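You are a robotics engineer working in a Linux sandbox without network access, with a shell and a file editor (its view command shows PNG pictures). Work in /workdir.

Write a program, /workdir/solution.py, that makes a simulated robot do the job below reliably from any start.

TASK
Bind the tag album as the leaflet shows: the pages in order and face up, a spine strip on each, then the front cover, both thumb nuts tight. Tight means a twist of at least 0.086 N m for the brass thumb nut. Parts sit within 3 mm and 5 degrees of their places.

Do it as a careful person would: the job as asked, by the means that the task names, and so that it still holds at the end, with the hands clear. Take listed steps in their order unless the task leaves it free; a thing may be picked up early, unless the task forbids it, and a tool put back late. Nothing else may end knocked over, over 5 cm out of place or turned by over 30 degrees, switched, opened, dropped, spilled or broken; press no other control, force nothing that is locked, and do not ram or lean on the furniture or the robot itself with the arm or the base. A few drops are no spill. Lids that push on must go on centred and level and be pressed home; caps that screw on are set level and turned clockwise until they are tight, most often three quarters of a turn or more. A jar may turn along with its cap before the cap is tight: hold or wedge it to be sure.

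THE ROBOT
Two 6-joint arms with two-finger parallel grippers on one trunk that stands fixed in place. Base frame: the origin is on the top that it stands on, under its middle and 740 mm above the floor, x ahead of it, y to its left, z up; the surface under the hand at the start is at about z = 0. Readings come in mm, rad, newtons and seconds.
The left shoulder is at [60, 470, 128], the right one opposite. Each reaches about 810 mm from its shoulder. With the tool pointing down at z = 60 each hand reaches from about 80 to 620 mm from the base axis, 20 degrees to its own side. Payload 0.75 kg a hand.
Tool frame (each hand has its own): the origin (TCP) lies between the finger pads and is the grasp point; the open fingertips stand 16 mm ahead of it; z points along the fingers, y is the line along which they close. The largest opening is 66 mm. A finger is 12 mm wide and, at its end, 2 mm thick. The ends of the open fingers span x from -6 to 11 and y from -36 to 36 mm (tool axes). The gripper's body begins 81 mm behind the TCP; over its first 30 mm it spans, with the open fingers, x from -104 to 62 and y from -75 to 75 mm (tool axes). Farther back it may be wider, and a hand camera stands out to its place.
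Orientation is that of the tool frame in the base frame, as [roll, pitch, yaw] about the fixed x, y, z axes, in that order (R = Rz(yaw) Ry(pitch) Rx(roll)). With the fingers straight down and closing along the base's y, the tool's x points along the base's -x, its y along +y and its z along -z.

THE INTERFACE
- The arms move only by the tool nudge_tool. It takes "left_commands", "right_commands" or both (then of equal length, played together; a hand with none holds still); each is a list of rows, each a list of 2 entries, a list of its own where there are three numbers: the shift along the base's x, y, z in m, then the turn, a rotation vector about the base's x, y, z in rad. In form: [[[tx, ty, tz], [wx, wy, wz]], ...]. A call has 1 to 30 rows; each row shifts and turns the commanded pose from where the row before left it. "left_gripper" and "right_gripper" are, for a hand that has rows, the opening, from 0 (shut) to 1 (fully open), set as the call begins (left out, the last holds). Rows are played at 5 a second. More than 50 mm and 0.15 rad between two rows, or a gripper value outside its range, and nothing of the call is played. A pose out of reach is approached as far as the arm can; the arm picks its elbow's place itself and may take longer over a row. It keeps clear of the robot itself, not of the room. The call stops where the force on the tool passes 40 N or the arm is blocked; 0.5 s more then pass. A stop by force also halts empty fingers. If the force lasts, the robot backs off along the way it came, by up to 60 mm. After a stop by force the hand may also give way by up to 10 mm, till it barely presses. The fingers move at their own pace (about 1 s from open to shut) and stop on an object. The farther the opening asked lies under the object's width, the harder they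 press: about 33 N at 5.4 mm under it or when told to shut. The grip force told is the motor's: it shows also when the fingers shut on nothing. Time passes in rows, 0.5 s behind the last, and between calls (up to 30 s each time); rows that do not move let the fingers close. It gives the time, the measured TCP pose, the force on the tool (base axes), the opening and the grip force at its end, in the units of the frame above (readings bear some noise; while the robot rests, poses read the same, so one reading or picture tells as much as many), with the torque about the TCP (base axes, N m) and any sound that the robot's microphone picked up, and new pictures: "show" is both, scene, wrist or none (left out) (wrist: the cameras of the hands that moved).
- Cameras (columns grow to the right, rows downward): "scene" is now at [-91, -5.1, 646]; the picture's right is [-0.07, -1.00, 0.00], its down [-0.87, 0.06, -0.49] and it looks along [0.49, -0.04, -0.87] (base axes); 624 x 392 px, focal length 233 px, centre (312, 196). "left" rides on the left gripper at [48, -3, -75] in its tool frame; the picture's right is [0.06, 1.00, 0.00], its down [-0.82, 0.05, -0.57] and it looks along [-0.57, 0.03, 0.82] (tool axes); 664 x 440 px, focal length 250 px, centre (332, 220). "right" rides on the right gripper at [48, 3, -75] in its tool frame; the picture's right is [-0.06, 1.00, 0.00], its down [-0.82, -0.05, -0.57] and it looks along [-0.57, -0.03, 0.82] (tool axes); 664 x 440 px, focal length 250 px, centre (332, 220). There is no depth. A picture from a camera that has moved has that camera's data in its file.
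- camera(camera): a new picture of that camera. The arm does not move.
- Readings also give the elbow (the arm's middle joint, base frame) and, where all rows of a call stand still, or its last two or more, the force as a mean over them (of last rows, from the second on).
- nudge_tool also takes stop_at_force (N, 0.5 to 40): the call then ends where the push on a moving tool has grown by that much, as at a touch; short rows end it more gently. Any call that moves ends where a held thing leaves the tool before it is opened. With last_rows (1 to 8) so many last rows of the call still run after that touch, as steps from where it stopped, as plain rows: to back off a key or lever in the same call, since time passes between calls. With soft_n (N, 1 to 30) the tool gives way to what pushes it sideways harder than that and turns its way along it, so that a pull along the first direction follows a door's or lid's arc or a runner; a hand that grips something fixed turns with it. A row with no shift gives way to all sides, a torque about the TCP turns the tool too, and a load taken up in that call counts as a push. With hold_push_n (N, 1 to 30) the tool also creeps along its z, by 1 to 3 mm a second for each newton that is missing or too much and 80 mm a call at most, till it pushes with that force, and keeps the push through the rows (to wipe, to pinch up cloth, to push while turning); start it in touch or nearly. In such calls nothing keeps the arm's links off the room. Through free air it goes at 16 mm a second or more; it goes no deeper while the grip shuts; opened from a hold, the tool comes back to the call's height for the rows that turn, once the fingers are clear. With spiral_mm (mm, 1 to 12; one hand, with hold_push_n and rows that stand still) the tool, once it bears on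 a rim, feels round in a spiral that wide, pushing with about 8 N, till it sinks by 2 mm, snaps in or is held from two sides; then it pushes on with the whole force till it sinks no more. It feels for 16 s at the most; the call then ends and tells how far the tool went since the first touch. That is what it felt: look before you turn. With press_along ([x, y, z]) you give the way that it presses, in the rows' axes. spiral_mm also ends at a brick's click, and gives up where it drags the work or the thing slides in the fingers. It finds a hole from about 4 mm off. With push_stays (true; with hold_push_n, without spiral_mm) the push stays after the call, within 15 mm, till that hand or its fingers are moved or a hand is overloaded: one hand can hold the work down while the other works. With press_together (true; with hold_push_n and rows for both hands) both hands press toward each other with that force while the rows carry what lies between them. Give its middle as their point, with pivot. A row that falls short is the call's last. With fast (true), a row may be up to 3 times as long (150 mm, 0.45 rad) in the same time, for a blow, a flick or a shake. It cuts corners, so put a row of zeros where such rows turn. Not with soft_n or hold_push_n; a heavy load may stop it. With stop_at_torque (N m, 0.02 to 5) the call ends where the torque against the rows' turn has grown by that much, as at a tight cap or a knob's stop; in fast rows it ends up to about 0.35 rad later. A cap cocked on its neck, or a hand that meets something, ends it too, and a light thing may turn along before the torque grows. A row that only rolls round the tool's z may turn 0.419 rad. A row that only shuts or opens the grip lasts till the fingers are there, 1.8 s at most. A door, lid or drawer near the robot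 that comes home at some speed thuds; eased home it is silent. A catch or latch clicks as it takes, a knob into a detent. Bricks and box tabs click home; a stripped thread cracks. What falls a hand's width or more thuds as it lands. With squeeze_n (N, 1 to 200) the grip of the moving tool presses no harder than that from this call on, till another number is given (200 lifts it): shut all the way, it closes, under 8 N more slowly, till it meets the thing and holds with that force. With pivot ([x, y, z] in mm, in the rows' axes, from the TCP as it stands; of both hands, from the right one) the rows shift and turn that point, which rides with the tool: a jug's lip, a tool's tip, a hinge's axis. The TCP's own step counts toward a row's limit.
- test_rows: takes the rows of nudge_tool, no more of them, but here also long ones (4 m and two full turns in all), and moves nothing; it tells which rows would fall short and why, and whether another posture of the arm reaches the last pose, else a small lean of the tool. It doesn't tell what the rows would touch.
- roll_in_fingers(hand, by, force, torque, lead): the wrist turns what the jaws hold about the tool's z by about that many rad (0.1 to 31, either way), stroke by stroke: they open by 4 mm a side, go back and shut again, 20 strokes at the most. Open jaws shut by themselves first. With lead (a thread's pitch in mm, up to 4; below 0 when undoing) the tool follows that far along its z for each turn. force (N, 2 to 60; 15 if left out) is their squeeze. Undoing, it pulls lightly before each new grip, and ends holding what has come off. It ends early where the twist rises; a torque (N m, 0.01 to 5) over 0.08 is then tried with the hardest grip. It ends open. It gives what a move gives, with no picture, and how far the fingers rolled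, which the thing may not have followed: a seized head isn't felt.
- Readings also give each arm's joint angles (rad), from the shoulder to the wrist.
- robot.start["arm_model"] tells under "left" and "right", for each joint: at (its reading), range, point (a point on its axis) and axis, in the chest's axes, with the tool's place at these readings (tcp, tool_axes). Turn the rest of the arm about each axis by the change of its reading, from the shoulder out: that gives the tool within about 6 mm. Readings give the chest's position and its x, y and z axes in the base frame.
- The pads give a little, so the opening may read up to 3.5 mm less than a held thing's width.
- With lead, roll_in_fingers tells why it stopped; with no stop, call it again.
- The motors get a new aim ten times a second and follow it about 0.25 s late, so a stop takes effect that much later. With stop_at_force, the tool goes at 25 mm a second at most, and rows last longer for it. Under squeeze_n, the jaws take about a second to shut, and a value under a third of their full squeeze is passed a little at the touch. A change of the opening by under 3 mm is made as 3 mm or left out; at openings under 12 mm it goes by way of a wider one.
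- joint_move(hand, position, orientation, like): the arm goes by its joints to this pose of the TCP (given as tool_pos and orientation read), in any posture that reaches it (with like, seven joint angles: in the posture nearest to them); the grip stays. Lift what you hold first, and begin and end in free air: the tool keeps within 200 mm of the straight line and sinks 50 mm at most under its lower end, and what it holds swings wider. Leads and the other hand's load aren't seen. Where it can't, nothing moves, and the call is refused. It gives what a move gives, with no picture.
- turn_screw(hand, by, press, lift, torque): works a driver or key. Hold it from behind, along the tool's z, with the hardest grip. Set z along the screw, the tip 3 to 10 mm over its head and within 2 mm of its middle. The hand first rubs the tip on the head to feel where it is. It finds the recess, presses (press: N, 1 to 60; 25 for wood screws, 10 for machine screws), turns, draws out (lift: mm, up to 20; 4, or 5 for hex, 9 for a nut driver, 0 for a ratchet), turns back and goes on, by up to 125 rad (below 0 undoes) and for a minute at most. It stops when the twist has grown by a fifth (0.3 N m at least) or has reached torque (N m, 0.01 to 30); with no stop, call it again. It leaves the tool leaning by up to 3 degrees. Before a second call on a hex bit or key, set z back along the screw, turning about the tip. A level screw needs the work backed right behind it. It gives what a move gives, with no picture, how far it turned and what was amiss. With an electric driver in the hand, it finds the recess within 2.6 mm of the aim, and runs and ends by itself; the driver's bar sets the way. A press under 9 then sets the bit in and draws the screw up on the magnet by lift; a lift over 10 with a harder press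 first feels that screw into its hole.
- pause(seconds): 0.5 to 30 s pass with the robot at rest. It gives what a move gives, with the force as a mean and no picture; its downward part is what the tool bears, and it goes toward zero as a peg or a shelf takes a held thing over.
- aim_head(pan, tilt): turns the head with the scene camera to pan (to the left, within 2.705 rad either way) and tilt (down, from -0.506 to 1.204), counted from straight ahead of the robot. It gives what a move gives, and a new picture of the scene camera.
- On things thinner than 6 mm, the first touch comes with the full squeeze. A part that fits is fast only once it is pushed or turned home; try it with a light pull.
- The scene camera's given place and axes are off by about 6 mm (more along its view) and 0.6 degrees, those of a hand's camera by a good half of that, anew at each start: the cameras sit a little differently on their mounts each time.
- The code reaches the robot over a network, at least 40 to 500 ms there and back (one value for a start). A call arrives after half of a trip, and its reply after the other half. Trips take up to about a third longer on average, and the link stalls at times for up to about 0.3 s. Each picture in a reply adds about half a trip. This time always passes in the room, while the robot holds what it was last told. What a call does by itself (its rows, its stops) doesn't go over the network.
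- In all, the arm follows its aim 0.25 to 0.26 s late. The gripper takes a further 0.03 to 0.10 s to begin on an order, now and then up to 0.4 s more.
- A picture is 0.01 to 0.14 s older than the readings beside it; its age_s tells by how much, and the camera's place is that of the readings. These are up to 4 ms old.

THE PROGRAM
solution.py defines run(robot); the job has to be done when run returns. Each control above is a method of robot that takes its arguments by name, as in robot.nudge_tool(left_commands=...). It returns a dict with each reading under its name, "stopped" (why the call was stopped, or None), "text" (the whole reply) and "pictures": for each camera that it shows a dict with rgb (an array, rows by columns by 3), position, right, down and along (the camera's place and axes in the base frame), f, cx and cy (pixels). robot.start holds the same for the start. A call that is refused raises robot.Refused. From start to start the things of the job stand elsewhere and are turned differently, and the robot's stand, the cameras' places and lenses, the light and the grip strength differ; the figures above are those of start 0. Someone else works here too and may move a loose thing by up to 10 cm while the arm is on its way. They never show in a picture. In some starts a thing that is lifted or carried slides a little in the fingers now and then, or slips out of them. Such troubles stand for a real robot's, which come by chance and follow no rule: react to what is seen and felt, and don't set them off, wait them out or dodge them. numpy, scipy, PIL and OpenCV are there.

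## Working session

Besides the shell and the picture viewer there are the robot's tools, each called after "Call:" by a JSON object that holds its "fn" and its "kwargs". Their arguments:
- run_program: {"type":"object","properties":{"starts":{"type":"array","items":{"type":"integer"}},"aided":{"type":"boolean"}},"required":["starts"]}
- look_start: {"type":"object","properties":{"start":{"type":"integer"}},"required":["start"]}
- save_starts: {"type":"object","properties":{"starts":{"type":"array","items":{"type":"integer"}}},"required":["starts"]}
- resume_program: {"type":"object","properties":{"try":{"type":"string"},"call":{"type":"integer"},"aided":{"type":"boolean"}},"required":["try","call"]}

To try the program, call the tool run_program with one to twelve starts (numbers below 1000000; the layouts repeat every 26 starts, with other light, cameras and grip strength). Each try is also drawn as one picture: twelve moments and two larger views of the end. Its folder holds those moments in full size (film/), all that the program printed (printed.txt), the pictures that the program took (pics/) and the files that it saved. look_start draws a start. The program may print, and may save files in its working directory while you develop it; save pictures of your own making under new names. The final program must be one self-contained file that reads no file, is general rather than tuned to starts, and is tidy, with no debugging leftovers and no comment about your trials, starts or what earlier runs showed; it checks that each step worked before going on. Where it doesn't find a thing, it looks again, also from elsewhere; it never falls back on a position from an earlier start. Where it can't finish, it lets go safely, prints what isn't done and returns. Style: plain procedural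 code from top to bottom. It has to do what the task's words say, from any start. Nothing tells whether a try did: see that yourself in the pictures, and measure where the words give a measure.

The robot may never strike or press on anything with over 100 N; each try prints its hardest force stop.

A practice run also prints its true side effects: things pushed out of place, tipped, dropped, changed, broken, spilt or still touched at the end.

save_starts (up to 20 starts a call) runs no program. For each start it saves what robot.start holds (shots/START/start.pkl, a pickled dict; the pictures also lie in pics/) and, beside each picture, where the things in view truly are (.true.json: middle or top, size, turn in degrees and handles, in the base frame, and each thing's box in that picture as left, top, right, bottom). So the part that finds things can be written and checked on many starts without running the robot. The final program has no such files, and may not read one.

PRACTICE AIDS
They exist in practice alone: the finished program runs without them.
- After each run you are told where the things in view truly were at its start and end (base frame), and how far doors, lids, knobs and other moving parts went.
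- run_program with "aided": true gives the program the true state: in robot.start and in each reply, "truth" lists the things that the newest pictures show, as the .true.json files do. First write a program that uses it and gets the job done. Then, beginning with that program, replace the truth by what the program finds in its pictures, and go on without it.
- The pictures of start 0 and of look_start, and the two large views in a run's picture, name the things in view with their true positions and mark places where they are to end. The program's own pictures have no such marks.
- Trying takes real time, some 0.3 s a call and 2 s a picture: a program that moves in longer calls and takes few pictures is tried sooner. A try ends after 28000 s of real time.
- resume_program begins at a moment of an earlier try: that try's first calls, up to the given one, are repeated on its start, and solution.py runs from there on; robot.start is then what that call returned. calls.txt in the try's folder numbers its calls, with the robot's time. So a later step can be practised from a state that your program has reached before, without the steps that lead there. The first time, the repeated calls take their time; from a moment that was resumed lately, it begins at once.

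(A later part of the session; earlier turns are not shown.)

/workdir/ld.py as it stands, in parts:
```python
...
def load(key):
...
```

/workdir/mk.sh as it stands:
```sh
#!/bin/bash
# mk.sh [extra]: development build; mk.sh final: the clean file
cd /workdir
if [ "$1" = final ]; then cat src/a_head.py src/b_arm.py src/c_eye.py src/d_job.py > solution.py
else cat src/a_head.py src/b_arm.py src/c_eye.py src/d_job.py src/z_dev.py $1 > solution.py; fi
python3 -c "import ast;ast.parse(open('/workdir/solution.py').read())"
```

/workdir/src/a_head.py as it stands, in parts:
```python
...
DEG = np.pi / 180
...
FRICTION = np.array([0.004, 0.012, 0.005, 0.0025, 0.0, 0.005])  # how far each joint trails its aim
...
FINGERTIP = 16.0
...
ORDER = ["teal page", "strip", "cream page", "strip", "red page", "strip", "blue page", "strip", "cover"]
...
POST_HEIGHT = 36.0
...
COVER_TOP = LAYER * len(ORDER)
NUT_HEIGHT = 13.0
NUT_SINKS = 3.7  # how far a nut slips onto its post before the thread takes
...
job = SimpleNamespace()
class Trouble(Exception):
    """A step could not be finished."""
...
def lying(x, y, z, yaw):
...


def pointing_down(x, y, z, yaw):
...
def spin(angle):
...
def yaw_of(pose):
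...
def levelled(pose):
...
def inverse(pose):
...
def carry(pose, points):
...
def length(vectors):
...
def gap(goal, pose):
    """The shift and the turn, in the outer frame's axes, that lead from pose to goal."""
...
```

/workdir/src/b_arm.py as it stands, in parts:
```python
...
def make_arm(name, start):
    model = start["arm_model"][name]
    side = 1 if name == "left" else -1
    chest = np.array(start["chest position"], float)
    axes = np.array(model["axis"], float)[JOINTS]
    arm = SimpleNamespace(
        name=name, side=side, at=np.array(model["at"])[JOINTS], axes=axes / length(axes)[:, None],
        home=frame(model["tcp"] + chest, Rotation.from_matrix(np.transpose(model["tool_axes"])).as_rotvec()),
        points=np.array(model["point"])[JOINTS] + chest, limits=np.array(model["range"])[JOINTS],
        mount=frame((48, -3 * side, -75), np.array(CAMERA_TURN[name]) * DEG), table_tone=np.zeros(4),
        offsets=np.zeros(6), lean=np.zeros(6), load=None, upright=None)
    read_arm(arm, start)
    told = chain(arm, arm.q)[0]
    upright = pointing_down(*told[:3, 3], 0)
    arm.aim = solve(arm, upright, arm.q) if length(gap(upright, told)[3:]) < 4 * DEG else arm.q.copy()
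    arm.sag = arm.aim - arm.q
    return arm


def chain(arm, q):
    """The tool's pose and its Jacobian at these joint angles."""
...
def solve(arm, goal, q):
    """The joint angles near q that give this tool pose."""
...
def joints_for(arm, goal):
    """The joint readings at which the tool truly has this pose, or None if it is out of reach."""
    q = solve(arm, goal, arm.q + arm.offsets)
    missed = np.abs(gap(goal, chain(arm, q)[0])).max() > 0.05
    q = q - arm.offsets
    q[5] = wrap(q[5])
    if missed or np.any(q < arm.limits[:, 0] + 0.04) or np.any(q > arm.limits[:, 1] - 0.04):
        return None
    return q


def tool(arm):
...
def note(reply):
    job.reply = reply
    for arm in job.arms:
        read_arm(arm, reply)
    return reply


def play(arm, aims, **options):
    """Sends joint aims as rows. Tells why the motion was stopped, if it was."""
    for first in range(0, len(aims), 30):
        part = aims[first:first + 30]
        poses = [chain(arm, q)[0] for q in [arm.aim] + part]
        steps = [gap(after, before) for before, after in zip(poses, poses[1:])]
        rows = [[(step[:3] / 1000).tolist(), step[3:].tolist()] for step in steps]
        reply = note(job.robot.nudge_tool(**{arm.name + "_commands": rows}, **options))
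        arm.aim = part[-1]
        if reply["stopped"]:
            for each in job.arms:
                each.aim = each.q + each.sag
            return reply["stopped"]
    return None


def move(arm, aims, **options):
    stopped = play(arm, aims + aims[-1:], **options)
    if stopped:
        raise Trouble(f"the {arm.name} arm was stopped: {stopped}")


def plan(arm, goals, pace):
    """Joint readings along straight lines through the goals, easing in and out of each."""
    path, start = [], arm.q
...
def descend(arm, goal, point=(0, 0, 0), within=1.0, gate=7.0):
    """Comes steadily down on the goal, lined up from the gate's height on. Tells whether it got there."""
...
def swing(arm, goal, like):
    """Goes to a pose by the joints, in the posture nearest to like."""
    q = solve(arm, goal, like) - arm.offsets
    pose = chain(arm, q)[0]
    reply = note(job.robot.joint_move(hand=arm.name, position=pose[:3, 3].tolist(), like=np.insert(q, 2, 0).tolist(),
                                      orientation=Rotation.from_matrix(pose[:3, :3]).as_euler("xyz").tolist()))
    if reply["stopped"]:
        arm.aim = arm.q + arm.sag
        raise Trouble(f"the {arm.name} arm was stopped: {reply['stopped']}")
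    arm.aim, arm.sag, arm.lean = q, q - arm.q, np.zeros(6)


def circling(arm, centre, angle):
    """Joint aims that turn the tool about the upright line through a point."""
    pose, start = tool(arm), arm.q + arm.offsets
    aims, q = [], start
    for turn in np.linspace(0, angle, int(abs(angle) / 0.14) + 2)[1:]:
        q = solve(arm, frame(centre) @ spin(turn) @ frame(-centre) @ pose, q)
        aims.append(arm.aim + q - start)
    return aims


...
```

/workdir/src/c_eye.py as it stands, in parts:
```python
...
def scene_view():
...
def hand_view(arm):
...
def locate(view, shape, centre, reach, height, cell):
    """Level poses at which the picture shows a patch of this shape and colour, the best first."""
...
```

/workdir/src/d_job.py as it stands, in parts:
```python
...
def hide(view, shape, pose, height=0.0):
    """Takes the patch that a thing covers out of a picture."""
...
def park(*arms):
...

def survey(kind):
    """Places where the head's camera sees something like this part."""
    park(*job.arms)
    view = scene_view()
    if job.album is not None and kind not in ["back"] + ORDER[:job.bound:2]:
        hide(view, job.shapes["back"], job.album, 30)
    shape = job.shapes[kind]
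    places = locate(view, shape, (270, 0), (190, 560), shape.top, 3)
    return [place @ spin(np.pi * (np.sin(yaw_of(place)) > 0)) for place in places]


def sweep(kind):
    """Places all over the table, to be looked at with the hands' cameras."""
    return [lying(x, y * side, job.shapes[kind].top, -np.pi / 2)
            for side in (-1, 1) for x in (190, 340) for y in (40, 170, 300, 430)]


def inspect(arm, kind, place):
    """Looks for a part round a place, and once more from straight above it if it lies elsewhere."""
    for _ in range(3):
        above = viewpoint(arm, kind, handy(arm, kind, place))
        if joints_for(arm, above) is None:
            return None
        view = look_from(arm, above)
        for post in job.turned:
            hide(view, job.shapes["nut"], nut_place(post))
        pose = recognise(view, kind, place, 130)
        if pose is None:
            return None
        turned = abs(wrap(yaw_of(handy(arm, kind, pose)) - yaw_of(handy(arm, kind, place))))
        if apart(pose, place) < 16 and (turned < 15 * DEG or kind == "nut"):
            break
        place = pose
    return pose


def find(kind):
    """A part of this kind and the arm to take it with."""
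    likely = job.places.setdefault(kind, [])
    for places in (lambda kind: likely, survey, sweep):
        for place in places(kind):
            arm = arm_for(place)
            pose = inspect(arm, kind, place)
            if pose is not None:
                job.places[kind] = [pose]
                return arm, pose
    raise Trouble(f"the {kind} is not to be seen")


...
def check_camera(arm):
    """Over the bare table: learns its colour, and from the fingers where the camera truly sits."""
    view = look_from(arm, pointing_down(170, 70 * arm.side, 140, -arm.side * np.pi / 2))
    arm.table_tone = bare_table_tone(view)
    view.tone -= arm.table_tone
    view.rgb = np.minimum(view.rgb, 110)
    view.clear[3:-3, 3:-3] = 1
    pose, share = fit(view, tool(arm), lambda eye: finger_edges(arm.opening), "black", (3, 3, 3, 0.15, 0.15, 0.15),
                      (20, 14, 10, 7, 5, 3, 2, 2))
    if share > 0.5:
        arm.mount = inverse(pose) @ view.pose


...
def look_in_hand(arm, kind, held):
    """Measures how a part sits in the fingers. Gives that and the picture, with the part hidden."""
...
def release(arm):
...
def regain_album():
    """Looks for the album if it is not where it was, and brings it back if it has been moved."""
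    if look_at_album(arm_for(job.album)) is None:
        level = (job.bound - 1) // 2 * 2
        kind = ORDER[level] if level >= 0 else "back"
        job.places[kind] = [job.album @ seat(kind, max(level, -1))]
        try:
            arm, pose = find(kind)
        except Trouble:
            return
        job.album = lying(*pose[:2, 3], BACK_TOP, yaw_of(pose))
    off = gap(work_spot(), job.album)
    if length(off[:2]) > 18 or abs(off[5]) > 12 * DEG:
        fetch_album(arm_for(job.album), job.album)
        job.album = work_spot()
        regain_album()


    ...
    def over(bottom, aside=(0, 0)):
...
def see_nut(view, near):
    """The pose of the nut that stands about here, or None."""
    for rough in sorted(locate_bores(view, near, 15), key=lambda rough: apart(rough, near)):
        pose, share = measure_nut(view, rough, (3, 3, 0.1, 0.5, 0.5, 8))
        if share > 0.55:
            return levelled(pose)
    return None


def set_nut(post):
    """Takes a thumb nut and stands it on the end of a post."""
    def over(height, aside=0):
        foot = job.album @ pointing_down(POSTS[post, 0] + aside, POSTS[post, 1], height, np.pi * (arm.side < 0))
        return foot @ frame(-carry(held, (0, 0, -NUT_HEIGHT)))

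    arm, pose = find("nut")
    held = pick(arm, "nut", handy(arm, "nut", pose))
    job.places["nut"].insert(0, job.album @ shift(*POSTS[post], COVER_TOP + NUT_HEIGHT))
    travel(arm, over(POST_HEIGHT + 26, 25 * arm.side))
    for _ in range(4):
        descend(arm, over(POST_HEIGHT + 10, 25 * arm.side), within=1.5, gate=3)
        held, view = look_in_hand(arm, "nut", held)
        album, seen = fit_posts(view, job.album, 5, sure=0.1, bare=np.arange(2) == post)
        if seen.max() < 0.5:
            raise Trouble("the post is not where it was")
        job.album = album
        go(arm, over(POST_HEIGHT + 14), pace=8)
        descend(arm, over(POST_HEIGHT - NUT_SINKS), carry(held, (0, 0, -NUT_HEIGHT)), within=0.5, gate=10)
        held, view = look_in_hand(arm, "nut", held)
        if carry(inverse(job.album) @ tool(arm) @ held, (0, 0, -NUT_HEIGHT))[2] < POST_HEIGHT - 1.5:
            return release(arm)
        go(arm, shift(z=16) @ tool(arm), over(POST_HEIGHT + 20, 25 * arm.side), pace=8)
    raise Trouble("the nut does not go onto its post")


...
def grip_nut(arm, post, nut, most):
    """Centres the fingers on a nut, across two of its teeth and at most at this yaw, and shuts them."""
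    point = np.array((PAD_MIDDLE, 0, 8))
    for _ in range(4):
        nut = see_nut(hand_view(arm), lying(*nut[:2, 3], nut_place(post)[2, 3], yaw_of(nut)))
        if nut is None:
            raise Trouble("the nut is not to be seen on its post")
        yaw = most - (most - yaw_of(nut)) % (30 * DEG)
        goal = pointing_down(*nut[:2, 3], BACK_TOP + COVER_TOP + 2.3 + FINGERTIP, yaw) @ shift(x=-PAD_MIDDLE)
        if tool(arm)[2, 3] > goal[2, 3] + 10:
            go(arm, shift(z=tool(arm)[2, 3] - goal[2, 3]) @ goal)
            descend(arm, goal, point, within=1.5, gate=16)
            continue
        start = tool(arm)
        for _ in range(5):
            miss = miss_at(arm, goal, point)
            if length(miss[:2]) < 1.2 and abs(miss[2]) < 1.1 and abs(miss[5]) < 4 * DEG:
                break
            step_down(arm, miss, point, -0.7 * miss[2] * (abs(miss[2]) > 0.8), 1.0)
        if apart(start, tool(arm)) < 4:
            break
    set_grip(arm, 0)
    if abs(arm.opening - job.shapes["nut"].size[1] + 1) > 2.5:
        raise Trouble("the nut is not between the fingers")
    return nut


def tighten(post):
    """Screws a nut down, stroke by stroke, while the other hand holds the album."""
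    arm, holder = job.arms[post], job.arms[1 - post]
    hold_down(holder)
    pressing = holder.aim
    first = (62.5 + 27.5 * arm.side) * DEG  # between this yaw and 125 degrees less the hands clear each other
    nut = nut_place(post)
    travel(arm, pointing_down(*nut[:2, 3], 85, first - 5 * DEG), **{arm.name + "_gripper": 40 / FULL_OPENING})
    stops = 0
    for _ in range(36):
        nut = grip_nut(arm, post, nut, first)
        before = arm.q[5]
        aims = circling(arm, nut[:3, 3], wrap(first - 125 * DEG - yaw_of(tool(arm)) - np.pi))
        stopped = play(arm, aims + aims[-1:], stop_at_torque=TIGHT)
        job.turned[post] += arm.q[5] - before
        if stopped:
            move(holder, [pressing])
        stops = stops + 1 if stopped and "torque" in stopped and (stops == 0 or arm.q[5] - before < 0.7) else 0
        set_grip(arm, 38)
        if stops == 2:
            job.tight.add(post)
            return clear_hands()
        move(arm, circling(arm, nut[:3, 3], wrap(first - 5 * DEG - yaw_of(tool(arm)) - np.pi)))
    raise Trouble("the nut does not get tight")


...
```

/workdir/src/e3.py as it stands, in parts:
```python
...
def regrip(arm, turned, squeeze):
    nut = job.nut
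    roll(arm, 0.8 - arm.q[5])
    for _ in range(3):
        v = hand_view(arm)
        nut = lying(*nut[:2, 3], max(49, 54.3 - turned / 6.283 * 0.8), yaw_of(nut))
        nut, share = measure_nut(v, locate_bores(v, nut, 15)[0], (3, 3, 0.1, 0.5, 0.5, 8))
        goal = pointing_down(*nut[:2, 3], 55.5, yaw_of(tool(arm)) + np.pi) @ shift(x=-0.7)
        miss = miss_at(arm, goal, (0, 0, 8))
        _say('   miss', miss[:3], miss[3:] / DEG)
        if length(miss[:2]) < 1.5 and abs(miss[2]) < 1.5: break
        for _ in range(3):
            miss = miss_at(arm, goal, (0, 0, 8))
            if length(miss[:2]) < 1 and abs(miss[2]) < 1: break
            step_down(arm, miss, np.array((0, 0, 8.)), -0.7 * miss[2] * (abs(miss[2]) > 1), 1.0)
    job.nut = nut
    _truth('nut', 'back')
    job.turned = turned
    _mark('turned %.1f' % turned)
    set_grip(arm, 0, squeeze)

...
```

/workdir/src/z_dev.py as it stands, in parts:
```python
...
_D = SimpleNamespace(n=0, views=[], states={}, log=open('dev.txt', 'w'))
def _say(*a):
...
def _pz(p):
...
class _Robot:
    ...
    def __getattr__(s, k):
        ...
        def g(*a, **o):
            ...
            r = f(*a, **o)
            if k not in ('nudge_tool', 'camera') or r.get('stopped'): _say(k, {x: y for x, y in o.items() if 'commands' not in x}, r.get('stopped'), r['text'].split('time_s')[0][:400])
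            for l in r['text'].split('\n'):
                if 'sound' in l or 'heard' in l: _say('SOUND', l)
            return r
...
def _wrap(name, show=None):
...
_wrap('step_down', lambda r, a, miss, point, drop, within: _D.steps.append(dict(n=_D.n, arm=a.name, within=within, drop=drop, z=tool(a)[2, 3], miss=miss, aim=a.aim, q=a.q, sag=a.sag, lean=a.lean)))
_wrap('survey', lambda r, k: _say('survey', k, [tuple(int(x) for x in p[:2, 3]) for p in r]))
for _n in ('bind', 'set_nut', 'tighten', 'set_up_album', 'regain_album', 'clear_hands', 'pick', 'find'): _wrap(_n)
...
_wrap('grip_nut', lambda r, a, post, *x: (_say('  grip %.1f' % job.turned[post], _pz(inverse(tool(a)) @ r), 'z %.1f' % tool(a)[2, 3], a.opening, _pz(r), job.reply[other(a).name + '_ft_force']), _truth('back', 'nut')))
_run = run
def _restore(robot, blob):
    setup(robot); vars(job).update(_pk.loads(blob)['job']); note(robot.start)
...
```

Call:
{"fn": "run_program", "kwargs": {"starts": [3]}}

```text
start 3: the program ran to its end; ended at 72 s after 30 calls; force stops 0; side effects: none; picture: runs/028_start3/film.png
truly, at the start (base frame, mm): album back with two posts middle [347.0, -69.0, 23.0], turned 34.0 degrees; black spine strip middle [281.0, -448.0, 16.0], turned -90.0 degrees; teal tag page middle [388.0, 90.0, 17.0], turned -90.0 degrees; black spine strip middle [323.0, -448.0, 16.0], turned -90.0 degrees; cream tag page middle [302.0, 250.0, 17.0], turned -90.0 degrees; black spine strip middle [365.0, -448.0, 16.0], turned -90.0 degrees; red tag page middle [388.0, 250.0, 17.0], turned -90.0 degrees; black spine strip middle [407.0, -448.0, 16.0], turned -90.0 degrees; blue tag page middle [302.0, 90.0, 17.0], turned -90.0 degrees; album front cover middle [386.0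, -288.0, 16.0], turned -90.0 degrees; brass thumb nut middle [295.0, -256.0, 13.0], turned -90.0 degrees; brass thumb nut middle [296.0, -320.0, 13.0], turned -90.0 degrees; tag page board middle [345.0, 170.0, 7.0], turned -90.0 degrees; tag album leaflet middle [602.0, -108.0, 133.0], turned -99.0 degrees; album parts board middle [344.0, -368.0, 7.0], turned -90.0 degrees
truly, at the end (base frame, mm): album back with two posts middle [347.0, -69.0, 23.0], turned 34.0 degrees; black spine strip middle [281.0, -448.0, 16.0], turned -90.0 degrees; teal tag page middle [388.0, 90.0, 17.0], turned -90.0 degrees; black spine strip middle [323.0, -448.0, 16.0], turned -90.0 degrees; cream tag page middle [302.0, 250.0, 17.0], turned -90.0 degrees; black spine strip middle [365.0, -448.0, 16.0], turned -90.0 degrees; red tag page middle [388.0, 250.0, 17.0], turned -90.0 degrees; black spine strip middle [407.0, -448.0, 16.0], turned -90.0 degrees; blue tag page middle [302.0, 90.0, 17.0], turned -90.0 degrees; album front cover middle [386.0, -288.0, 16.0], turned -90.0 degrees; brass thumb nut middle [295.0, -256.0, 13.0], turned -90.0 degrees; brass thumb nut middle [296.0, -320.0, 13.0], turned -90.0 degrees; rumpled yellow t-shirt middle [290.0, 474.0, 28.0], its own corners (two of the hem, then the upper outer ends) [[227.0, 492.0, 2.0], [256.0, 405.0, 2.0], [286.0, 378.0, 1.0], [246.0, 556.0, 1.0]], the middle of its top edge [389.0, 453.0, 2.0], 20% lying open; album parts board middle [344.0, -368.0, 7.0], turned -90.0 degrees; tag page board middle [345.0, 170.0, 7.0], turned -90.0 degrees; tag album leaflet middle [602.0, -108.0, 133.0], turned -99.0 degrees
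```

```bash
cd /workdir && d=$(ls -d runs/* | tail -1); grep -v "^left_\|^chest\|^head" $d/dev.txt | cut -c1-420
```

```text
[4] [-0.01 -0.    0.01  0.   -0.02 -0.01] [-0.01  0.01  0.01  0.   -0.02 -0.01]
[5] [ 0.    0.    0.    0.   -0.03  0.  ] [-0.   -0.01  0.01  0.   -0.03 -0.  ]
[6] time_s: 27.2
right_tool_pos: [189.6, -450.4, 124.6]
right_orientation: [-3.112, 0.005, -1.562]
right_ft_force: [1.9, 2.8, 2.2]
right_moment: [-0.04, 0.06, -0.06]
right_grip_width: 65.9
right_finger_force: 0.0
right_joint angles: [0.15, -0.782, 0.0, 2.55, 0.0, 1.344, -1.429]
right_elbow: [-107.2, -494.9, 383.0]
right joints allow a turn about the tool's z of: [4.363, -1.571]
[6] None ['stopped', 'text', 'time_s', 'left_tool_pos', 'left_orientation', 'left_ft_force', 'left_moment', 'left_grip_width', 'left_finger_force', 'left_joint angles', 'left_elbow', 'right_tool_pos', 'right_orientation', 'right_ft_force', 'right_moment', 'right_grip_width', 'right_finger_force', 'right_joint angles', 'right_elbow', "right joints allow a turn about the tool's z of", 'chest position', 'chest axes', 'h
[6] [-0.01  0.01  0.02  0.   -0.03 -0.  ] [-0.   -0.01  0.01  0.   -0.03 -0.  ] (189.6 -450.4 124.6 | -178.30 0.29 -89.50)
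[7] [ 0.01 -0.01 -0.01 -0.01 -0.02  0.01] [ 0.01 -0.02 -0.01  0.   -0.02  0.01] (247.6 -321.6 133.8 | 178.82 -0.00 -90.30)
[8] joint_move {'hand': 'right', 'position': [247.60000000005292, -321.60000000011274, 133.79999999989352], 'like': [0.6591516247036405, -0.3313387453568134, 0.0, 2.233076644795824, 0.012621668443098533, 1.256585083734217, -0.9113326705208871], 'orientation': [3.121000000000124, -7.616129948928574e-14, -1.576000000000281]} None 
[8] time_s: 31.6
right_tool_pos: [247.2, -321.8, 132.8]
right_orientation: [3.117, -0.004, -1.576]
right_ft_force: [-0.7, 0.5, 0.8]
right_moment: [-0.01, 0.02, -0.02]
right_grip_width: 65.9
right_finger_force: 0.0
right_joint angles: [0.658, -0.328, 0.0, 2.234, 0.012, 1.257, -0.911]
right_elbow: [28.0, -494.8, 431.3]
[8] [-0. -0. -0.  0. -0. -0.] [-0. -0. -0.  0. -0. -0.] (247.2 -321.8 132.8 | 178.59 -0.23 -90.30)
[9] [ 0.01  0.   -0.02 -0.   -0.    0.01] [ 0.01 -0.01 -0.02  0.   -0.    0.01] (249.2 -225.8 133.6 | 179.11 -1.03 -90.01)
[11] 180 220 (220.7 -19.9 99.3 | 179.91 -0.23 0.17) 
[12] 180 200 (200.2 -19.9 101.6 | 179.91 0.00 -0.00) 
[13] 180 180 (179.0 -20.9 100.5 | 179.91 -0.00 -0.00) 
[14] 180 160 (160.8 -21.4 100.8 | 179.91 -0.00 0.00) 
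[15] 180 140 (138.9 -20.3 101.5 | 179.91 -0.00 -0.11) 
[16] joint_move {'hand': 'right', 'position': [250.0000000000001, -120.0, 140.0000000000001], 'like': [1.0738742422400624, 0.163483553819212, 0.0, 1.6582813228298094, -0.0008057652419315812, 1.3194342149072222, -2.068398363622182], 'orientation': [-3.1415926535897927, 0.0, 4.440892098500626e-16]} None 
[18] 150 220 (223.7 -22.4 98.5 | 179.79 -0.11 -30.31) 
[19] 150 200 (200.0 -16.9 100.6 | -179.51 -0.00 -30.02) 
[20] 150 180 (181.2 -20.0 100.0 | -179.51 -0.00 -29.68) 
[21] 150 160 (159.8 -18.4 101.9 | -179.51 0.00 -29.91) 
[22] 150 140 (141.6 -19.5 99.9 | -179.62 0.40 -30.08) 
[23] joint_move {'hand': 'right', 'position': [249.99999999999983, -119.99999999999977, 139.99999999999997], 'like': [1.0738805518163728, 0.1635846819349598, 0.0, 1.6581427787943719, -0.0008988268924713785, 1.3198819525697498, -1.5447703652898435], 'orientation': [3.141592653589793, 2.220446049250313e-16, -0.5235987755982985]} None 
[25] 210 220 (221.4 -21.7 103.1 | -179.79 -0.40 30.19) 
[26] 210 200 (200.1 -18.5 101.6 | -179.74 -0.34 30.19) 
[27] 210 180 (180.2 -19.6 101.3 | -179.98 -0.00 30.02) 
[28] 210 160 (159.0 -20.9 100.6 | -179.98 -0.00 30.02) 
[29] 210 140 (140.7 -19.3 101.5 | -179.98 0.00 30.02) 
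[30] joint_move {'hand': 'right', 'position': [249.99999999999994, -120.00000000000014, 140.00000000000003], 'like': [1.0738289053851622, 0.16339998016586874, 0.0, 1.6583958138914372, -0.0005132887888370919, 1.3190930372862633, -2.592115064022104], 'orientation': [3.141592653589793, 0.0, 0.5235987755982991]} None 
```

```bash
cd /workdir && python3 - <<'EOF'
def sub(p, pairs):
    s=open(p).read()
    for a,b in pairs:
        assert s.count(a)==1,(s.count(a),a)
        s=s.replace(a,b)
    open(p,'w').write(s)
sub('src/b_arm.py',[
('''    told = chain(arm, arm.q)[0]
    upright = pointing_down(*told[:3, 3], 0)
    arm.aim = solve(arm, upright, arm.q) if length(gap(upright, told)[3:]) < 4 * DEG else arm.q.copy()
    arm.sag = arm.aim - arm.q
''','''    arm.aim = arm.q
'''),
("offsets=np.zeros(6), lean=np.zeros(6), load","offsets=np.zeros(6), sag=np.zeros(6), lean=np.zeros(6), load"),
('''    if missed or np.any(q <''','''    cramped = length(goal[:2, 3] - arm.points[0, :2]) < 180
    if missed or cramped or np.any(q <'''),
('''                each.aim = each.q + each.sag
''','''                each.aim = each.q
'''),
('''    stopped = play(arm, aims + aims[-1:], **options)
    if stopped:
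        raise Trouble(f"the {arm.name} arm was stopped: {stopped}")
''','''    stopped = play(arm, aims + aims[-1:], **options)
    if stopped:
        raise Trouble(f"the {arm.name} arm was stopped: {stopped}")
    if np.abs(arm.aim - arm.q).max() > 0.13:
        swing(arm, tool(arm), arm.q)
        raise Trouble(f"the {arm.name} arm fell short")
'''),
('''    if reply["stopped"]:
        arm.aim = arm.q + arm.sag
        raise Trouble(f"the {arm.name} arm was stopped: {reply['stopped']}")
    arm.aim, arm.sag, arm.lean = q, q - arm.q, np.zeros(6)
''','''    arm.aim, arm.sag, arm.lean = arm.q if reply["stopped"] else q, np.zeros(6), np.zeros(6)
    if reply["stopped"]:
        raise Trouble(f"the {arm.name} arm was stopped: {reply['stopped']}")
'''),
('''def circling(''','''def relax(arm):
    """Takes the lead for friction off the joints' aims, so that nothing drags the hand one way."""
    aim, arm.lean = arm.aim - arm.lean * FRICTION, np.zeros(6)
    move(arm, [aim])


def circling('''),
])
sub('src/d_job.py',[
('''def survey(kind):
    """Places where the head's camera sees something like this part."""
    park(*job.arms)
    view = scene_view()
    if job.album is not None and kind not in ["back"] + ORDER[:job.bound:2]:
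        hide(view, job.shapes["back"], job.album, 30)
    shape = job.shapes[kind]
    places = locate(view, shape, (270, 0), (190, 560), shape.top, 3)
    return [place @ spin(np.pi * (np.sin(yaw_of(place)) > 0)) for place in places]


def sweep(kind):
    """Places all over the table, to be looked at with the hands' cameras."""
    return [lying(x, y * side, job.shapes[kind].top, -np.pi / 2)
            for side in (-1, 1) for x in (190, 340) for y in (40, 170, 300, 430)]
''','''def survey(kind, top):
    """Places where the head's camera sees something like this part."""
    park(*job.arms)
    view = scene_view()
    if job.album is not None and kind not in ["back"] + ORDER[:job.bound:2]:
        hide(view, job.shapes["back"], job.album, 30)
    places = locate(view, job.shapes[kind], (260, 0), (180, 540), top, 3)
    return [lying(min(place[0, 3], 400), place[1, 3], top, -np.pi / 2) for place in places]


def sweep(kind, top):
    """Places all over the table, to be looked at with the hands' cameras."""
    spots = (170, 40), (170, 170), (200, 300), (270, 430), (360, 430), (340, 300), (340, 170), (340, 40)
    return [lying(x, y * side, top, -np.pi / 2) for side in (-1, 1) for x, y in spots]
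'''),
('''        if joints_for(arm, above) is None:
            return None
        view''','''        if joints_for(arm, above) is None:
            return None
        view'''),
('''def find(kind):
    """A part of this kind and the arm to take it with."""
    likely = job.places.setdefault(kind, [])
    for places in (lambda kind: likely, survey, sweep):
        for place in places(kind):
''','''def find(kind, top=None):
    """A part of this kind, its top at about this height, and the arm to take it with."""
    for places in (lambda kind, top: job.places.get(kind, []), survey, sweep):
        for place in places(kind, top or job.shapes[kind].top):
'''),
('''    park(*job.arms)
    for arm in job.arms:
        check_camera(arm)''','''    for arm in job.arms:
        swing(arm, tool(arm), arm.q)
        park(arm)
    for arm in job.arms:
        check_camera(arm)'''),
("            arm, pose = find(kind)\n        except","            arm, pose = find(kind, job.places[kind][0][2, 3])\n        except"),
('''        descend(arm, over(POST_HEIGHT - NUT_SINKS), carry(held, (0, 0, -NUT_HEIGHT)), within=0.5, gate=10)
        held, view = look_in_hand(arm, "nut", held)
        if carry(inverse(job.album) @ tool(arm) @ held, (0, 0, -NUT_HEIGHT))[2] < POST_HEIGHT - 1.5:
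            return release(arm)
''','''        arm.load.source = over(POST_HEIGHT - NUT_SINKS)  # once the thread has caught, the album hangs on the nut
        descend(arm, arm.load.source, carry(held, (0, 0, -NUT_HEIGHT)), within=0.5, gate=10)
        if tool(arm)[2, 3] - arm.load.source[2, 3] < NUT_SINKS - 0.4:
            return release(arm)
'''),
("BACK_TOP + COVER_TOP + 2.3 + FINGERTIP, yaw)","nut[2, 3] - 9.8 + FINGERTIP, yaw)"),
("if length(miss[:2]) < 1.2 and abs(miss[2]) < 1.1 and","if length(miss[:2]) < 1.4 and abs(miss[2]) < 1.4 and"),
("-0.7 * miss[2] * (abs(miss[2]) > 0.8), 1.0)","-0.7 * miss[2] * (abs(miss[2]) > 1), 1.0)"),
("""            break
    set_grip(arm, 0)
""","""            break
    relax(arm)
    set_grip(arm, 0)
"""),
("pointing_down(*nut[:2, 3], 85, first","pointing_down(*nut[:2, 3], 88, first"),
("        if share > 0.55:\n            return levelled(pose)","        if share > 0.5:\n            return levelled(pose)"),
])
sub('src/z_dev.py',[
("_wrap('survey', lambda r, k:","_wrap('survey', lambda r, k, top:"),
("_run = run\n","""_set_grip = set_grip
def set_grip(arm, opening, squeeze=200):
    if squeeze == 18 and 'truth' in job.reply:
        hand_view(arm)
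        t = min((t for t in job.reply['truth'] if 'board' not in t['name']), key=lambda t: length(np.array(t['centre'][:2]) - tool(arm)[:2, 3]))
        _say('   before grip', t['name'], t['centre'], t['yaw'], _pz(tool(arm)))
    _set_grip(arm, opening, squeeze)
    if squeeze == 18: _say('   opening', arm.opening)
_D.seen = {}
def _watch(r):
    for t in r.get('truth', []):
        if 'strip' in t['name'] or 'nut' in t['name']: continue
        old = _D.seen.get(t['name']); _D.seen[t['name']] = t
        if old and length(np.subtract(old['centre'], t['centre'])) > 8 and not any(a.load for a in job.arms) and t['centre'][0] > 190: _say('MOVED', t['name'], old['centre'], old['yaw'], t['centre'], t['yaw'], t.get('tilt'))
_run = run
"""),
("            for l in r['text'].split('\\n'):","            _watch(r)\n            if k == 'nudge_tool' and not r.get('stopped') and not r['text'].startswith('time_s'): _say('NOTE', r['text'].split('time_s')[0][:300])\n            for l in r['text'].split('\\n'):"),
("if k not in ('nudge_tool', 'camera') or r.get('stopped')","if k not in ('nudge_tool', 'camera', 'joint_move') or r.get('stopped')"),
])
EOF
./mk.sh
```

```text
(no output)
```

Call:
{"fn": "run_program", "kwargs": {"starts": [0,1,2,4], "aided": true}}

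```text
start 0: the program ran to its end; ended at 2107 s after 1030 calls; force stops 0; side effects: none; picture: runs/029_start0/film.png
truly, at the start (base frame, mm): album back with two posts middle [374.0, -112.0, 23.0], turned 113.0 degrees; black spine strip middle [282.0, -450.0, 16.0], turned -90.0 degrees; teal tag page middle [373.0, 73.0, 17.0], turned -100.0 degrees; black spine strip middle [324.0, -450.0, 16.0], turned -90.0 degrees; cream tag page middle [316.0, 246.0, 17.0], turned -100.0 degrees; black spine strip middle [366.0, -450.0, 16.0], turned -90.0 degrees; red tag page middle [400.0, 231.0, 17.0], turned -100.0 degrees; black spine strip middle [408.0, -450.0, 16.0], turned -90.0 degrees; blue tag page middle [288.0, 88.0, 17.0], turned -100.0 degrees; album front cover middle [388.0, -290.0, 16.0], turned -90.0 degrees; brass thumb nut middle [297.0, -258.0, 13.0], turned -90.0 degrees; brass thumb nut middle [297.0, -322.0, 13.0], turned -90.0 degrees; album parts board middle [345.0, -370.0, 7.0], turned -90.0 degrees; tag page board middle [344.0, 159.0, 7.0], turned -100.0 degrees; tag album leaflet middle [610.0, -159.0, 133.0], turned -92.0 degrees; napkin middle [300.0, -653.0, 20.0], its own corners [[291.0, -565.0, 1.0], [277.0, -635.0, 6.0], [290.0, -757.0, 1.0], [381.0, -594.0, 1.0]], 24% lying open
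truly, at the end (base frame, mm): album back with two posts middle [161.0, -1.0, 23.0], turned -92.0 degrees; teal tag page middle [161.0, -1.0, 12.0], turned -92.0 degrees; cream tag page middle [161.0, -1.0, 18.0], turned -92.0 degrees; red tag page middle [161.0, -1.0, 24.0], turned -93.0 degrees; blue tag page middle [161.0, -2.0, 30.0], turned -92.0 degrees; album front cover middle [160.0, -2.0, 35.0], turned -92.0 degrees; brass thumb nut middle [176.0, -44.0, 43.0], turned -151.0 degrees; brass thumb nut middle [179.0, 40.0, 48.0], turned -107.0 degrees; rumpled yellow t-shirt middle [290.0, 474.0, 28.0], its own corners (two of the hem, then the upper outer ends) [[227.0, 492.0, 2.0], [256.0, 405.0, 2.0], [286.0, 378.0, 1.0], [246.0, 556.0, 1.0]], the middle of its top edge [389.0, 453.0, 2.0], 20% lying open; album parts board middle [345.0, -370.0, 7.0], turned -90.0 degrees; napkin middle [300.0, -653.0, 20.0], its own corners [[291.0, -565.0, 1.0], [277.0, -635.0, 6.0], [290.0, -757.0, 1.0], [381.0, -594.0, 1.0]], 24% lying open; tag page board middle [344.0, 159.0, 7.0], turned -100.0 degrees; red ribbon reel middle [625.0, -550.0, 12.0], turned -90.0 degrees; pad of kraft card middle [645.0, 470.0, 9.0], turned -83.0 degrees; tag album leaflet middle [610.0, -159.0, 133.0], turned -92.0 degrees
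trying again: the posts are not where they were
trying again: the posts are not where they were
trying again: the right hand cannot reach [144. -69.  67.]
trying again: the right hand cannot reach [144. -69.  67.]
trying again: the right hand cannot reach [144. -68.  67.]
trying again: the right hand cannot reach [144. -68.  67.]
trying again: the right hand cannot reach [145. -68.  67.]
trying again: the right hand cannot reach [144. -68.  67.]
trying again: the right hand cannot reach [145. -68.  67.]
Not done: tightening the left nut

start 1: the program ran to its end; ended at 1590 s after 595 calls; force stops 0; side effects: none; picture: runs/029_start1/film.png
truly, at the start (base frame, mm): album back with two posts middle [353.0, -18.0, 23.0], turned -30.0 degrees; black spine strip middle [282.0, -354.0, 16.0], turned -87.0 degrees; teal tag page middle [386.0, 195.0, 17.0], turned -98.0 degrees; black spine strip middle [324.0, -352.0, 16.0], turned -87.0 degrees; cream tag page middle [325.0, 366.0, 17.0], turned -98.0 degrees; black spine strip middle [366.0, -349.0, 16.0], turned -87.0 degrees; red tag page middle [410.0, 353.0, 17.0], turned -98.0 degrees; black spine strip middle [408.0, -347.0, 16.0], turned -87.0 degrees; blue tag page middle [301.0, 208.0, 17.0], turned -98.0 degrees; album front cover middle [379.0, -188.0, 16.0], turned -87.0 degrees; brass thumb nut middle [286.0, -162.0, 13.0], turned -87.0 degrees; brass thumb nut middle [273.0, -206.0, 13.0], turned 3.0 degrees; tag page board middle [355.0, 281.0, 7.0], turned -98.0 degrees; album parts board middle [341.0, -271.0, 7.0], turned -87.0 degrees; tag album leaflet middle [591.0, 55.0, 133.0], turned -93.0 degrees
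truly, at the end (base frame, mm): album back with two posts middle [166.0, -2.0, 23.0], turned -88.0 degrees; black spine strip middle [183.0, -2.0, 14.0], turned -89.0 degrees; teal tag page middle [167.0, -2.0, 12.0], turned -88.0 degrees; black spine strip middle [324.0, -352.0, 16.0], turned -87.0 degrees; cream tag page middle [325.0, 366.0, 17.0], turned -98.0 degrees; black spine strip middle [366.0, -349.0, 16.0], turned -87.0 degrees; red tag page middle [410.0, 353.0, 17.0], turned -98.0 degrees; black spine strip middle [408.0, -347.0, 16.0], turned -87.0 degrees; blue tag page middle [301.0, 208.0, 17.0], turned -98.0 degrees; album front cover middle [379.0, -188.0, 16.0], turned -87.0 degrees; brass thumb nut middle [286.0, -162.0, 13.0], turned -87.0 degrees; brass thumb nut middle [273.0, -206.0, 13.0], turned 3.0 degrees; napkin middle [300.0, -553.0, 20.0], its own corners [[291.0, -465.0, 1.0], [278.0, -535.0, 6.0], [290.0, -657.0, 1.0], [381.0, -493.0, 1.0]], 24% lying open; rumpled yellow t-shirt middle [290.0, 574.0, 28.0], its own corners (two of the hem, then the upper outer ends) [[227.0, 592.0, 2.0], [255.0, 505.0, 2.0], [286.0, 478.0, 1.0], [246.0, 656.0, 1.0]], the middle of its top edge [389.0, 553.0, 2.0], 20% lying open; album parts board middle [341.0, -271.0, 7.0], turned -87.0 degrees; tag page board middle [355.0, 281.0, 7.0], turned -98.0 degrees
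trying again: the cream page is not to be seen
trying again: the cream page is not to be seen
trying again: the cream page is not to be seen
trying again: the cream page is not to be seen
trying again: the cream page is not to be seen
trying again: the cream page is not to be seen
trying again: the cream page is not to be seen
Not done: binding the cream page (layer 3), binding the strip (layer 4), binding the red page (layer 5), binding the strip (layer 6), binding the blue page (layer 7), binding the strip (layer 8), binding the cover (layer 9), setting on the right nut, tightening the right nut, setting on the left nut, tightening the left nut

start 2: the program ran to its end; ended at 2317 s after 1264 calls; force stops 0; side effects: none; picture: runs/029_start2/film.png
truly, at the start (base frame, mm): album back with two posts middle [355.0, 61.0, 23.0], turned 18.0 degrees; black spine strip middle [282.0, -350.0, 16.0], turned -90.0 degrees; teal tag page middle [390.0, 205.0, 17.0], turned -88.0 degrees; black spine strip middle [324.0, -350.0, 16.0], turned -90.0 degrees; cream tag page middle [298.0, 362.0, 17.0], turned -88.0 degrees; black spine strip middle [366.0, -350.0, 16.0], turned -90.0 degrees; red tag page middle [384.0, 365.0, 17.0], turned -88.0 degrees; black spine strip middle [408.0, -350.0, 16.0], turned -90.0 degrees; blue tag page middle [304.0, 202.0, 17.0], turned -88.0 degrees; album front cover middle [388.0, -190.0, 16.0], turned -90.0 degrees; brass thumb nut middle [297.0, -158.0, 13.0], turned -90.0 degrees; brass thumb nut middle [297.0, -222.0, 13.0], turned -90.0 degrees; tag page board middle [344.0, 284.0, 7.0], turned -88.0 degrees; album parts board middle [345.0, -270.0, 7.0], turned -90.0 degrees; tag album leaflet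 middle [593.0, 66.0, 133.0], turned -83.0 degrees; napkin middle [300.0, -553.0, 20.0], its own corners [[291.0, -465.0, 1.0], [278.0, -535.0, 6.0], [290.0, -657.0, 1.0], [381.0, -493.0, 1.0]], 24% lying open
truly, at the end (base frame, mm): album back with two posts middle [155.0, 0.0, 23.0], turned -94.0 degrees; teal tag page middle [155.0, 0.0, 12.0], turned -94.0 degrees; cream tag page middle [156.0, 1.0, 18.0], turned -93.0 degrees; red tag page middle [155.0, 0.0, 24.0], turned -94.0 degrees; blue tag page middle [155.0, 0.0, 30.0], turned -94.0 degrees; album front cover middle [155.0, 0.0, 35.0], turned -94.0 degrees; brass thumb nut middle [175.0, 41.0, 48.0], turned -79.0 degrees; brass thumb nut middle [169.0, -43.0, 43.0], turned 173.0 degrees; napkin middle [300.0, -553.0, 20.0], its own corners [[291.0, -465.0, 1.0], [278.0, -535.0, 6.0], [290.0, -657.0, 1.0], [381.0, -493.0, 1.0]], 24% lying open; rumpled yellow t-shirt middle [290.0, 574.0, 28.0], its own corners (two of the hem, then the upper outer ends) [[227.0, 592.0, 2.0], [255.0, 505.0, 2.0], [286.0, 478.0, 1.0], [246.0, 656.0, 1.0]], the middle of its top edge [389.0, 553.0, 2.0], 20% lying open; tag page board middle [344.0, 284.0, 7.0], turned -88.0 degrees; album parts board middle [345.0, -270.0, 7.0], turned -90.0 degrees; red ribbon reel middle [625.0, -450.0, 12.0], turned -90.0 degrees; pad of kraft card middle [645.0, 570.0, 9.0], turned -83.0 degrees; cone of jute string middle [695.0, -610.0, 61.0], turned 90.0 degrees
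trying again: the nut does not get tight
trying again: the right hand cannot reach [133. -64.  67.]
trying again: the right hand cannot reach [134. -63.  67.]
trying again: the right hand cannot reach [134. -63.  67.]
trying again: the right hand cannot reach [134. -63.  67.]
trying again: the right hand cannot reach [134. -63.  67.]
trying again: the right hand cannot reach [134. -63.  67.]
trying again: the right hand cannot reach [134. -63.  67.]
Not done: tightening the left nut

start 4: the program ran to its end; ended at 1583 s after 579 calls; force stops 0; side effects: none; picture: runs/029_start4/film.png
truly, at the start (base frame, mm): album back with two posts middle [303.0, -141.0, 23.0], turned -31.0 degrees; black spine strip middle [282.0, -450.0, 16.0], turned -90.0 degrees; teal tag page middle [384.0, 105.0, 17.0], turned -92.0 degrees; black spine strip middle [324.0, -450.0, 16.0], turned -90.0 degrees; cream tag page middle [303.0, 268.0, 17.0], turned -92.0 degrees; black spine strip middle [366.0, -450.0, 16.0], turned -90.0 degrees; red tag page middle [389.0, 265.0, 17.0], turned -92.0 degrees; black spine strip middle [408.0, -450.0, 16.0], turned -90.0 degrees; blue tag page middle [298.0, 108.0, 17.0], turned -92.0 degrees; album front cover middle [388.0, -290.0, 16.0], turned -90.0 degrees; brass thumb nut middle [297.0, -274.0, 13.0], turned 139.0 degrees; brass thumb nut middle [297.0, -322.0, 13.0], turned -90.0 degrees; rumpled yellow t-shirt middle [290.0, 474.0, 28.0], its own corners (two of the hem, then the upper outer ends) [[227.0, 492.0, 2.0], [256.0, 405.0, 2.0], [286.0, 378.0, 1.0], [246.0, 556.0, 1.0]], the middle of its top edge [389.0, 453.0, 2.0], 20% lying open; album parts board middle [345.0, -370.0, 7.0], turned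 -90.0 degrees; napkin middle [300.0, -653.0, 20.0], its own corners [[291.0, -565.0, 1.0], [277.0, -635.0, 6.0], [290.0, -757.0, 1.0], [381.0, -594.0, 1.0]], 24% lying open; pad of kraft card middle [645.0, 470.0, 9.0], turned -83.0 degrees
truly, at the end (base frame, mm): album back with two posts middle [165.0, -4.0, 23.0], turned -90.0 degrees; black spine strip middle [182.0, -5.0, 14.0], turned -90.0 degrees; teal tag page middle [164.0, -4.0, 12.0], turned -90.0 degrees; black spine strip middle [324.0, -450.0, 16.0], turned -90.0 degrees; cream tag page middle [303.0, 268.0, 17.0], turned -92.0 degrees; black spine strip middle [366.0, -450.0, 16.0], turned -90.0 degrees; red tag page middle [389.0, 265.0, 17.0], turned -92.0 degrees; black spine strip middle [408.0, -450.0, 16.0], turned -90.0 degrees; blue tag page middle [298.0, 108.0, 17.0], turned -92.0 degrees; album front cover middle [388.0, -290.0, 16.0], turned -90.0 degrees; brass thumb nut middle [297.0, -274.0, 13.0], turned 139.0 degrees; brass thumb nut middle [297.0, -322.0, 13.0], turned -90.0 degrees; rumpled yellow t-shirt middle [290.0, 474.0, 28.0], its own corners (two of the hem, then the upper outer ends) [[227.0, 492.0, 2.0], [256.0, 405.0, 2.0], [286.0, 378.0, 1.0], [246.0, 556.0, 1.0]], the middle of its top edge [389.0, 453.0, 2.0], 20% lying open; album parts board middle [345.0, -370.0, 7.0], turned -90.0 degrees; napkin middle [300.0, -653.0, 20.0], its own corners [[291.0, -565.0, 1.0], [277.0, -635.0, 6.0], [290.0, -757.0, 1.0], [381.0, -594.0, 1.0]], 24% lying open; tag page board middle [344.0, 187.0, 7.0], turned -92.0 degrees
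trying again: the cream page is not to be seen
trying again: the cream page is not to be seen
trying again: the cream page is not to be seen
trying again: the cream page is not to be seen
trying again: the cream page is not to be seen
trying again: the cream page is not to be seen
trying again: the cream page is not to be seen
Not done: binding the cream page (layer 3), binding the strip (layer 4), binding the red page (layer 5), binding the strip (layer 6), binding the blue page (layer 7), binding the strip (layer 8), binding the cover (layer 9), setting on the right nut, tightening the right nut, setting on the left nut, tightening the left nut
```

```bash
cd /workdir; cat > sm.sh <<'EOF'
#!/bin/bash
# sm.sh N: digest of the last N runs
for d in $(ls -d runs/* | tail -$1); do echo "## $d $(tail -1 $d/calls.txt | cut -d' ' -f1-3) | $(tail -1 $d/printed.txt | cut -c1-150)"; grep "TROUBLE\|MOVED\|NOTE\|SOUND\|) False\|stopped\|Error" $d/dev.txt | grep -v "\] \(bind\|set_nut\|tighten\|set_up_album\) TROUBLE xx\|torque grew" | cut -c1-170 | head -${2:-12}; done
EOF
chmod +x sm.sh; ./sm.sh 4
```

```text
## runs/029_start0 1030 2106.6 s | Not done: tightening the left nut
[142] CHECK ('teal page', 0) False (159.9 2.4 9.0 | 0.00 0.00 -89.43)
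[179] CHECK ('teal page', 0) False (160.8 0.0 9.0 | 0.00 0.00 -89.75)
[197] bind TROUBLE the posts are not where they were
[241] CHECK ('teal page', 0) False (163.1 -1.2 9.0 | 0.00 0.00 -90.43)
[259] bind TROUBLE the posts are not where they were
[951] hold_down TROUBLE the right hand cannot reach [144. -69.  67.]
[951] tighten TROUBLE the right hand cannot reach [144. -69.  67.]
[960] CHECK (0,) False (161.7 -4.8 9.0 | 0.00 0.00 -91.86)
[964] hold_down TROUBLE the right hand cannot reach [144. -69.  67.]
[964] tighten TROUBLE the right hand cannot reach [144. -69.  67.]
[973] CHECK (0,) False (161.9 -4.6 9.0 | 0.00 0.00 -91.87)
[977] hold_down TROUBLE the right hand cannot reach [144. -68.  67.]
## runs/029_start1 595 1589.6 s | Not done: binding the cream page (layer 3), binding the strip (layer 4), binding the red page (layer 5), binding the strip (layer 6), binding the blue
[233] find TROUBLE the cream page is not to be seen
[233] bind TROUBLE the cream page is not to be seen
[249] CHECK ('cream page', 2) False (168.8 -5.9 9.0 | 0.00 0.00 -89.13)
[301] find TROUBLE the cream page is not to be seen
[301] bind TROUBLE the cream page is not to be seen
[306] CHECK ('cream page', 2) False (169.0 -5.7 9.0 | 0.00 0.00 -89.09)
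[354] find TROUBLE the cream page is not to be seen
[354] bind TROUBLE the cream page is not to be seen
[370] CHECK ('cream page', 2) False (169.2 -5.8 9.0 | 0.00 0.00 -89.10)
[416] find TROUBLE the cream page is not to be seen
[416] bind TROUBLE the cream page is not to be seen
[432] CHECK ('cream page', 2) False (169.2 -5.9 9.0 | 0.00 0.00 -89.06)
## runs/029_start2 1264 2316.7 s | Not done: tightening the left nut
[259] CHECK ('cream page', 2) False (157.1 4.1 9.0 | 0.00 0.00 -90.73)
[467] CHECK ('blue page', 6) False (157.6 3.2 9.0 | 0.00 0.00 -91.00)
[502] CHECK ('blue page', 6) False (157.8 3.4 9.0 | 0.00 0.00 -91.09)
[896] nudge_tool {'stop_at_torque': 0.2} stopped in row 14 (right hand): the held thing left the tool; the commanded pose is now the measured one 
[918] nudge_tool {'stop_at_torque': 0.2} stopped in row 12 (right hand): the held thing left the tool; the commanded pose is now the measured one 
[940] nudge_tool {'stop_at_torque': 0.2} stopped in row 13 (right hand): the held thing left the tool; the commanded pose is now the measured one 
[961] nudge_tool {'stop_at_torque': 0.2} stopped in row 13 (right hand): the held thing left the tool; the commanded pose is now the measured one 
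[1055] tighten TROUBLE the nut does not get tight
[1091] CHECK (1,) False (154.6 -1.2 9.0 | 0.00 0.00 -90.40)
[1212] hold_down TROUBLE the right hand cannot reach [133. -64.  67.]
[1212] tighten TROUBLE the right hand cannot reach [133. -64.  67.]
[1220] CHECK (0,) False (152.5 0.3 9.0 | 0.00 0.00 -93.93)
## runs/029_start4 579 1583.0 s | Not done: binding the cream page (layer 3), binding the strip (layer 4), binding the red page (layer 5), binding the strip (layer 6), binding the blue
[263] find TROUBLE the cream page is not to be seen
[263] bind TROUBLE the cream page is not to be seen
[269] CHECK ('cream page', 2) False (156.5 -6.1 9.0 | 0.00 0.00 -89.79)
[316] find TROUBLE the cream page is not to be seen
[316] bind TROUBLE the cream page is not to be seen
[322] CHECK ('cream page', 2) False (156.7 -5.9 9.0 | 0.00 0.00 -89.48)
[368] find TROUBLE the cream page is not to be seen
[368] bind TROUBLE the cream page is not to be seen
[374] CHECK ('cream page', 2) False (156.5 -6.3 9.0 | 0.00 0.00 -89.96)
[421] find TROUBLE the cream page is not to be seen
[421] bind TROUBLE the cream page is not to be seen
[427] CHECK ('cream page', 2) False (156.8 -6.2 9.0 | 0.00 0.00 -89.89)
```

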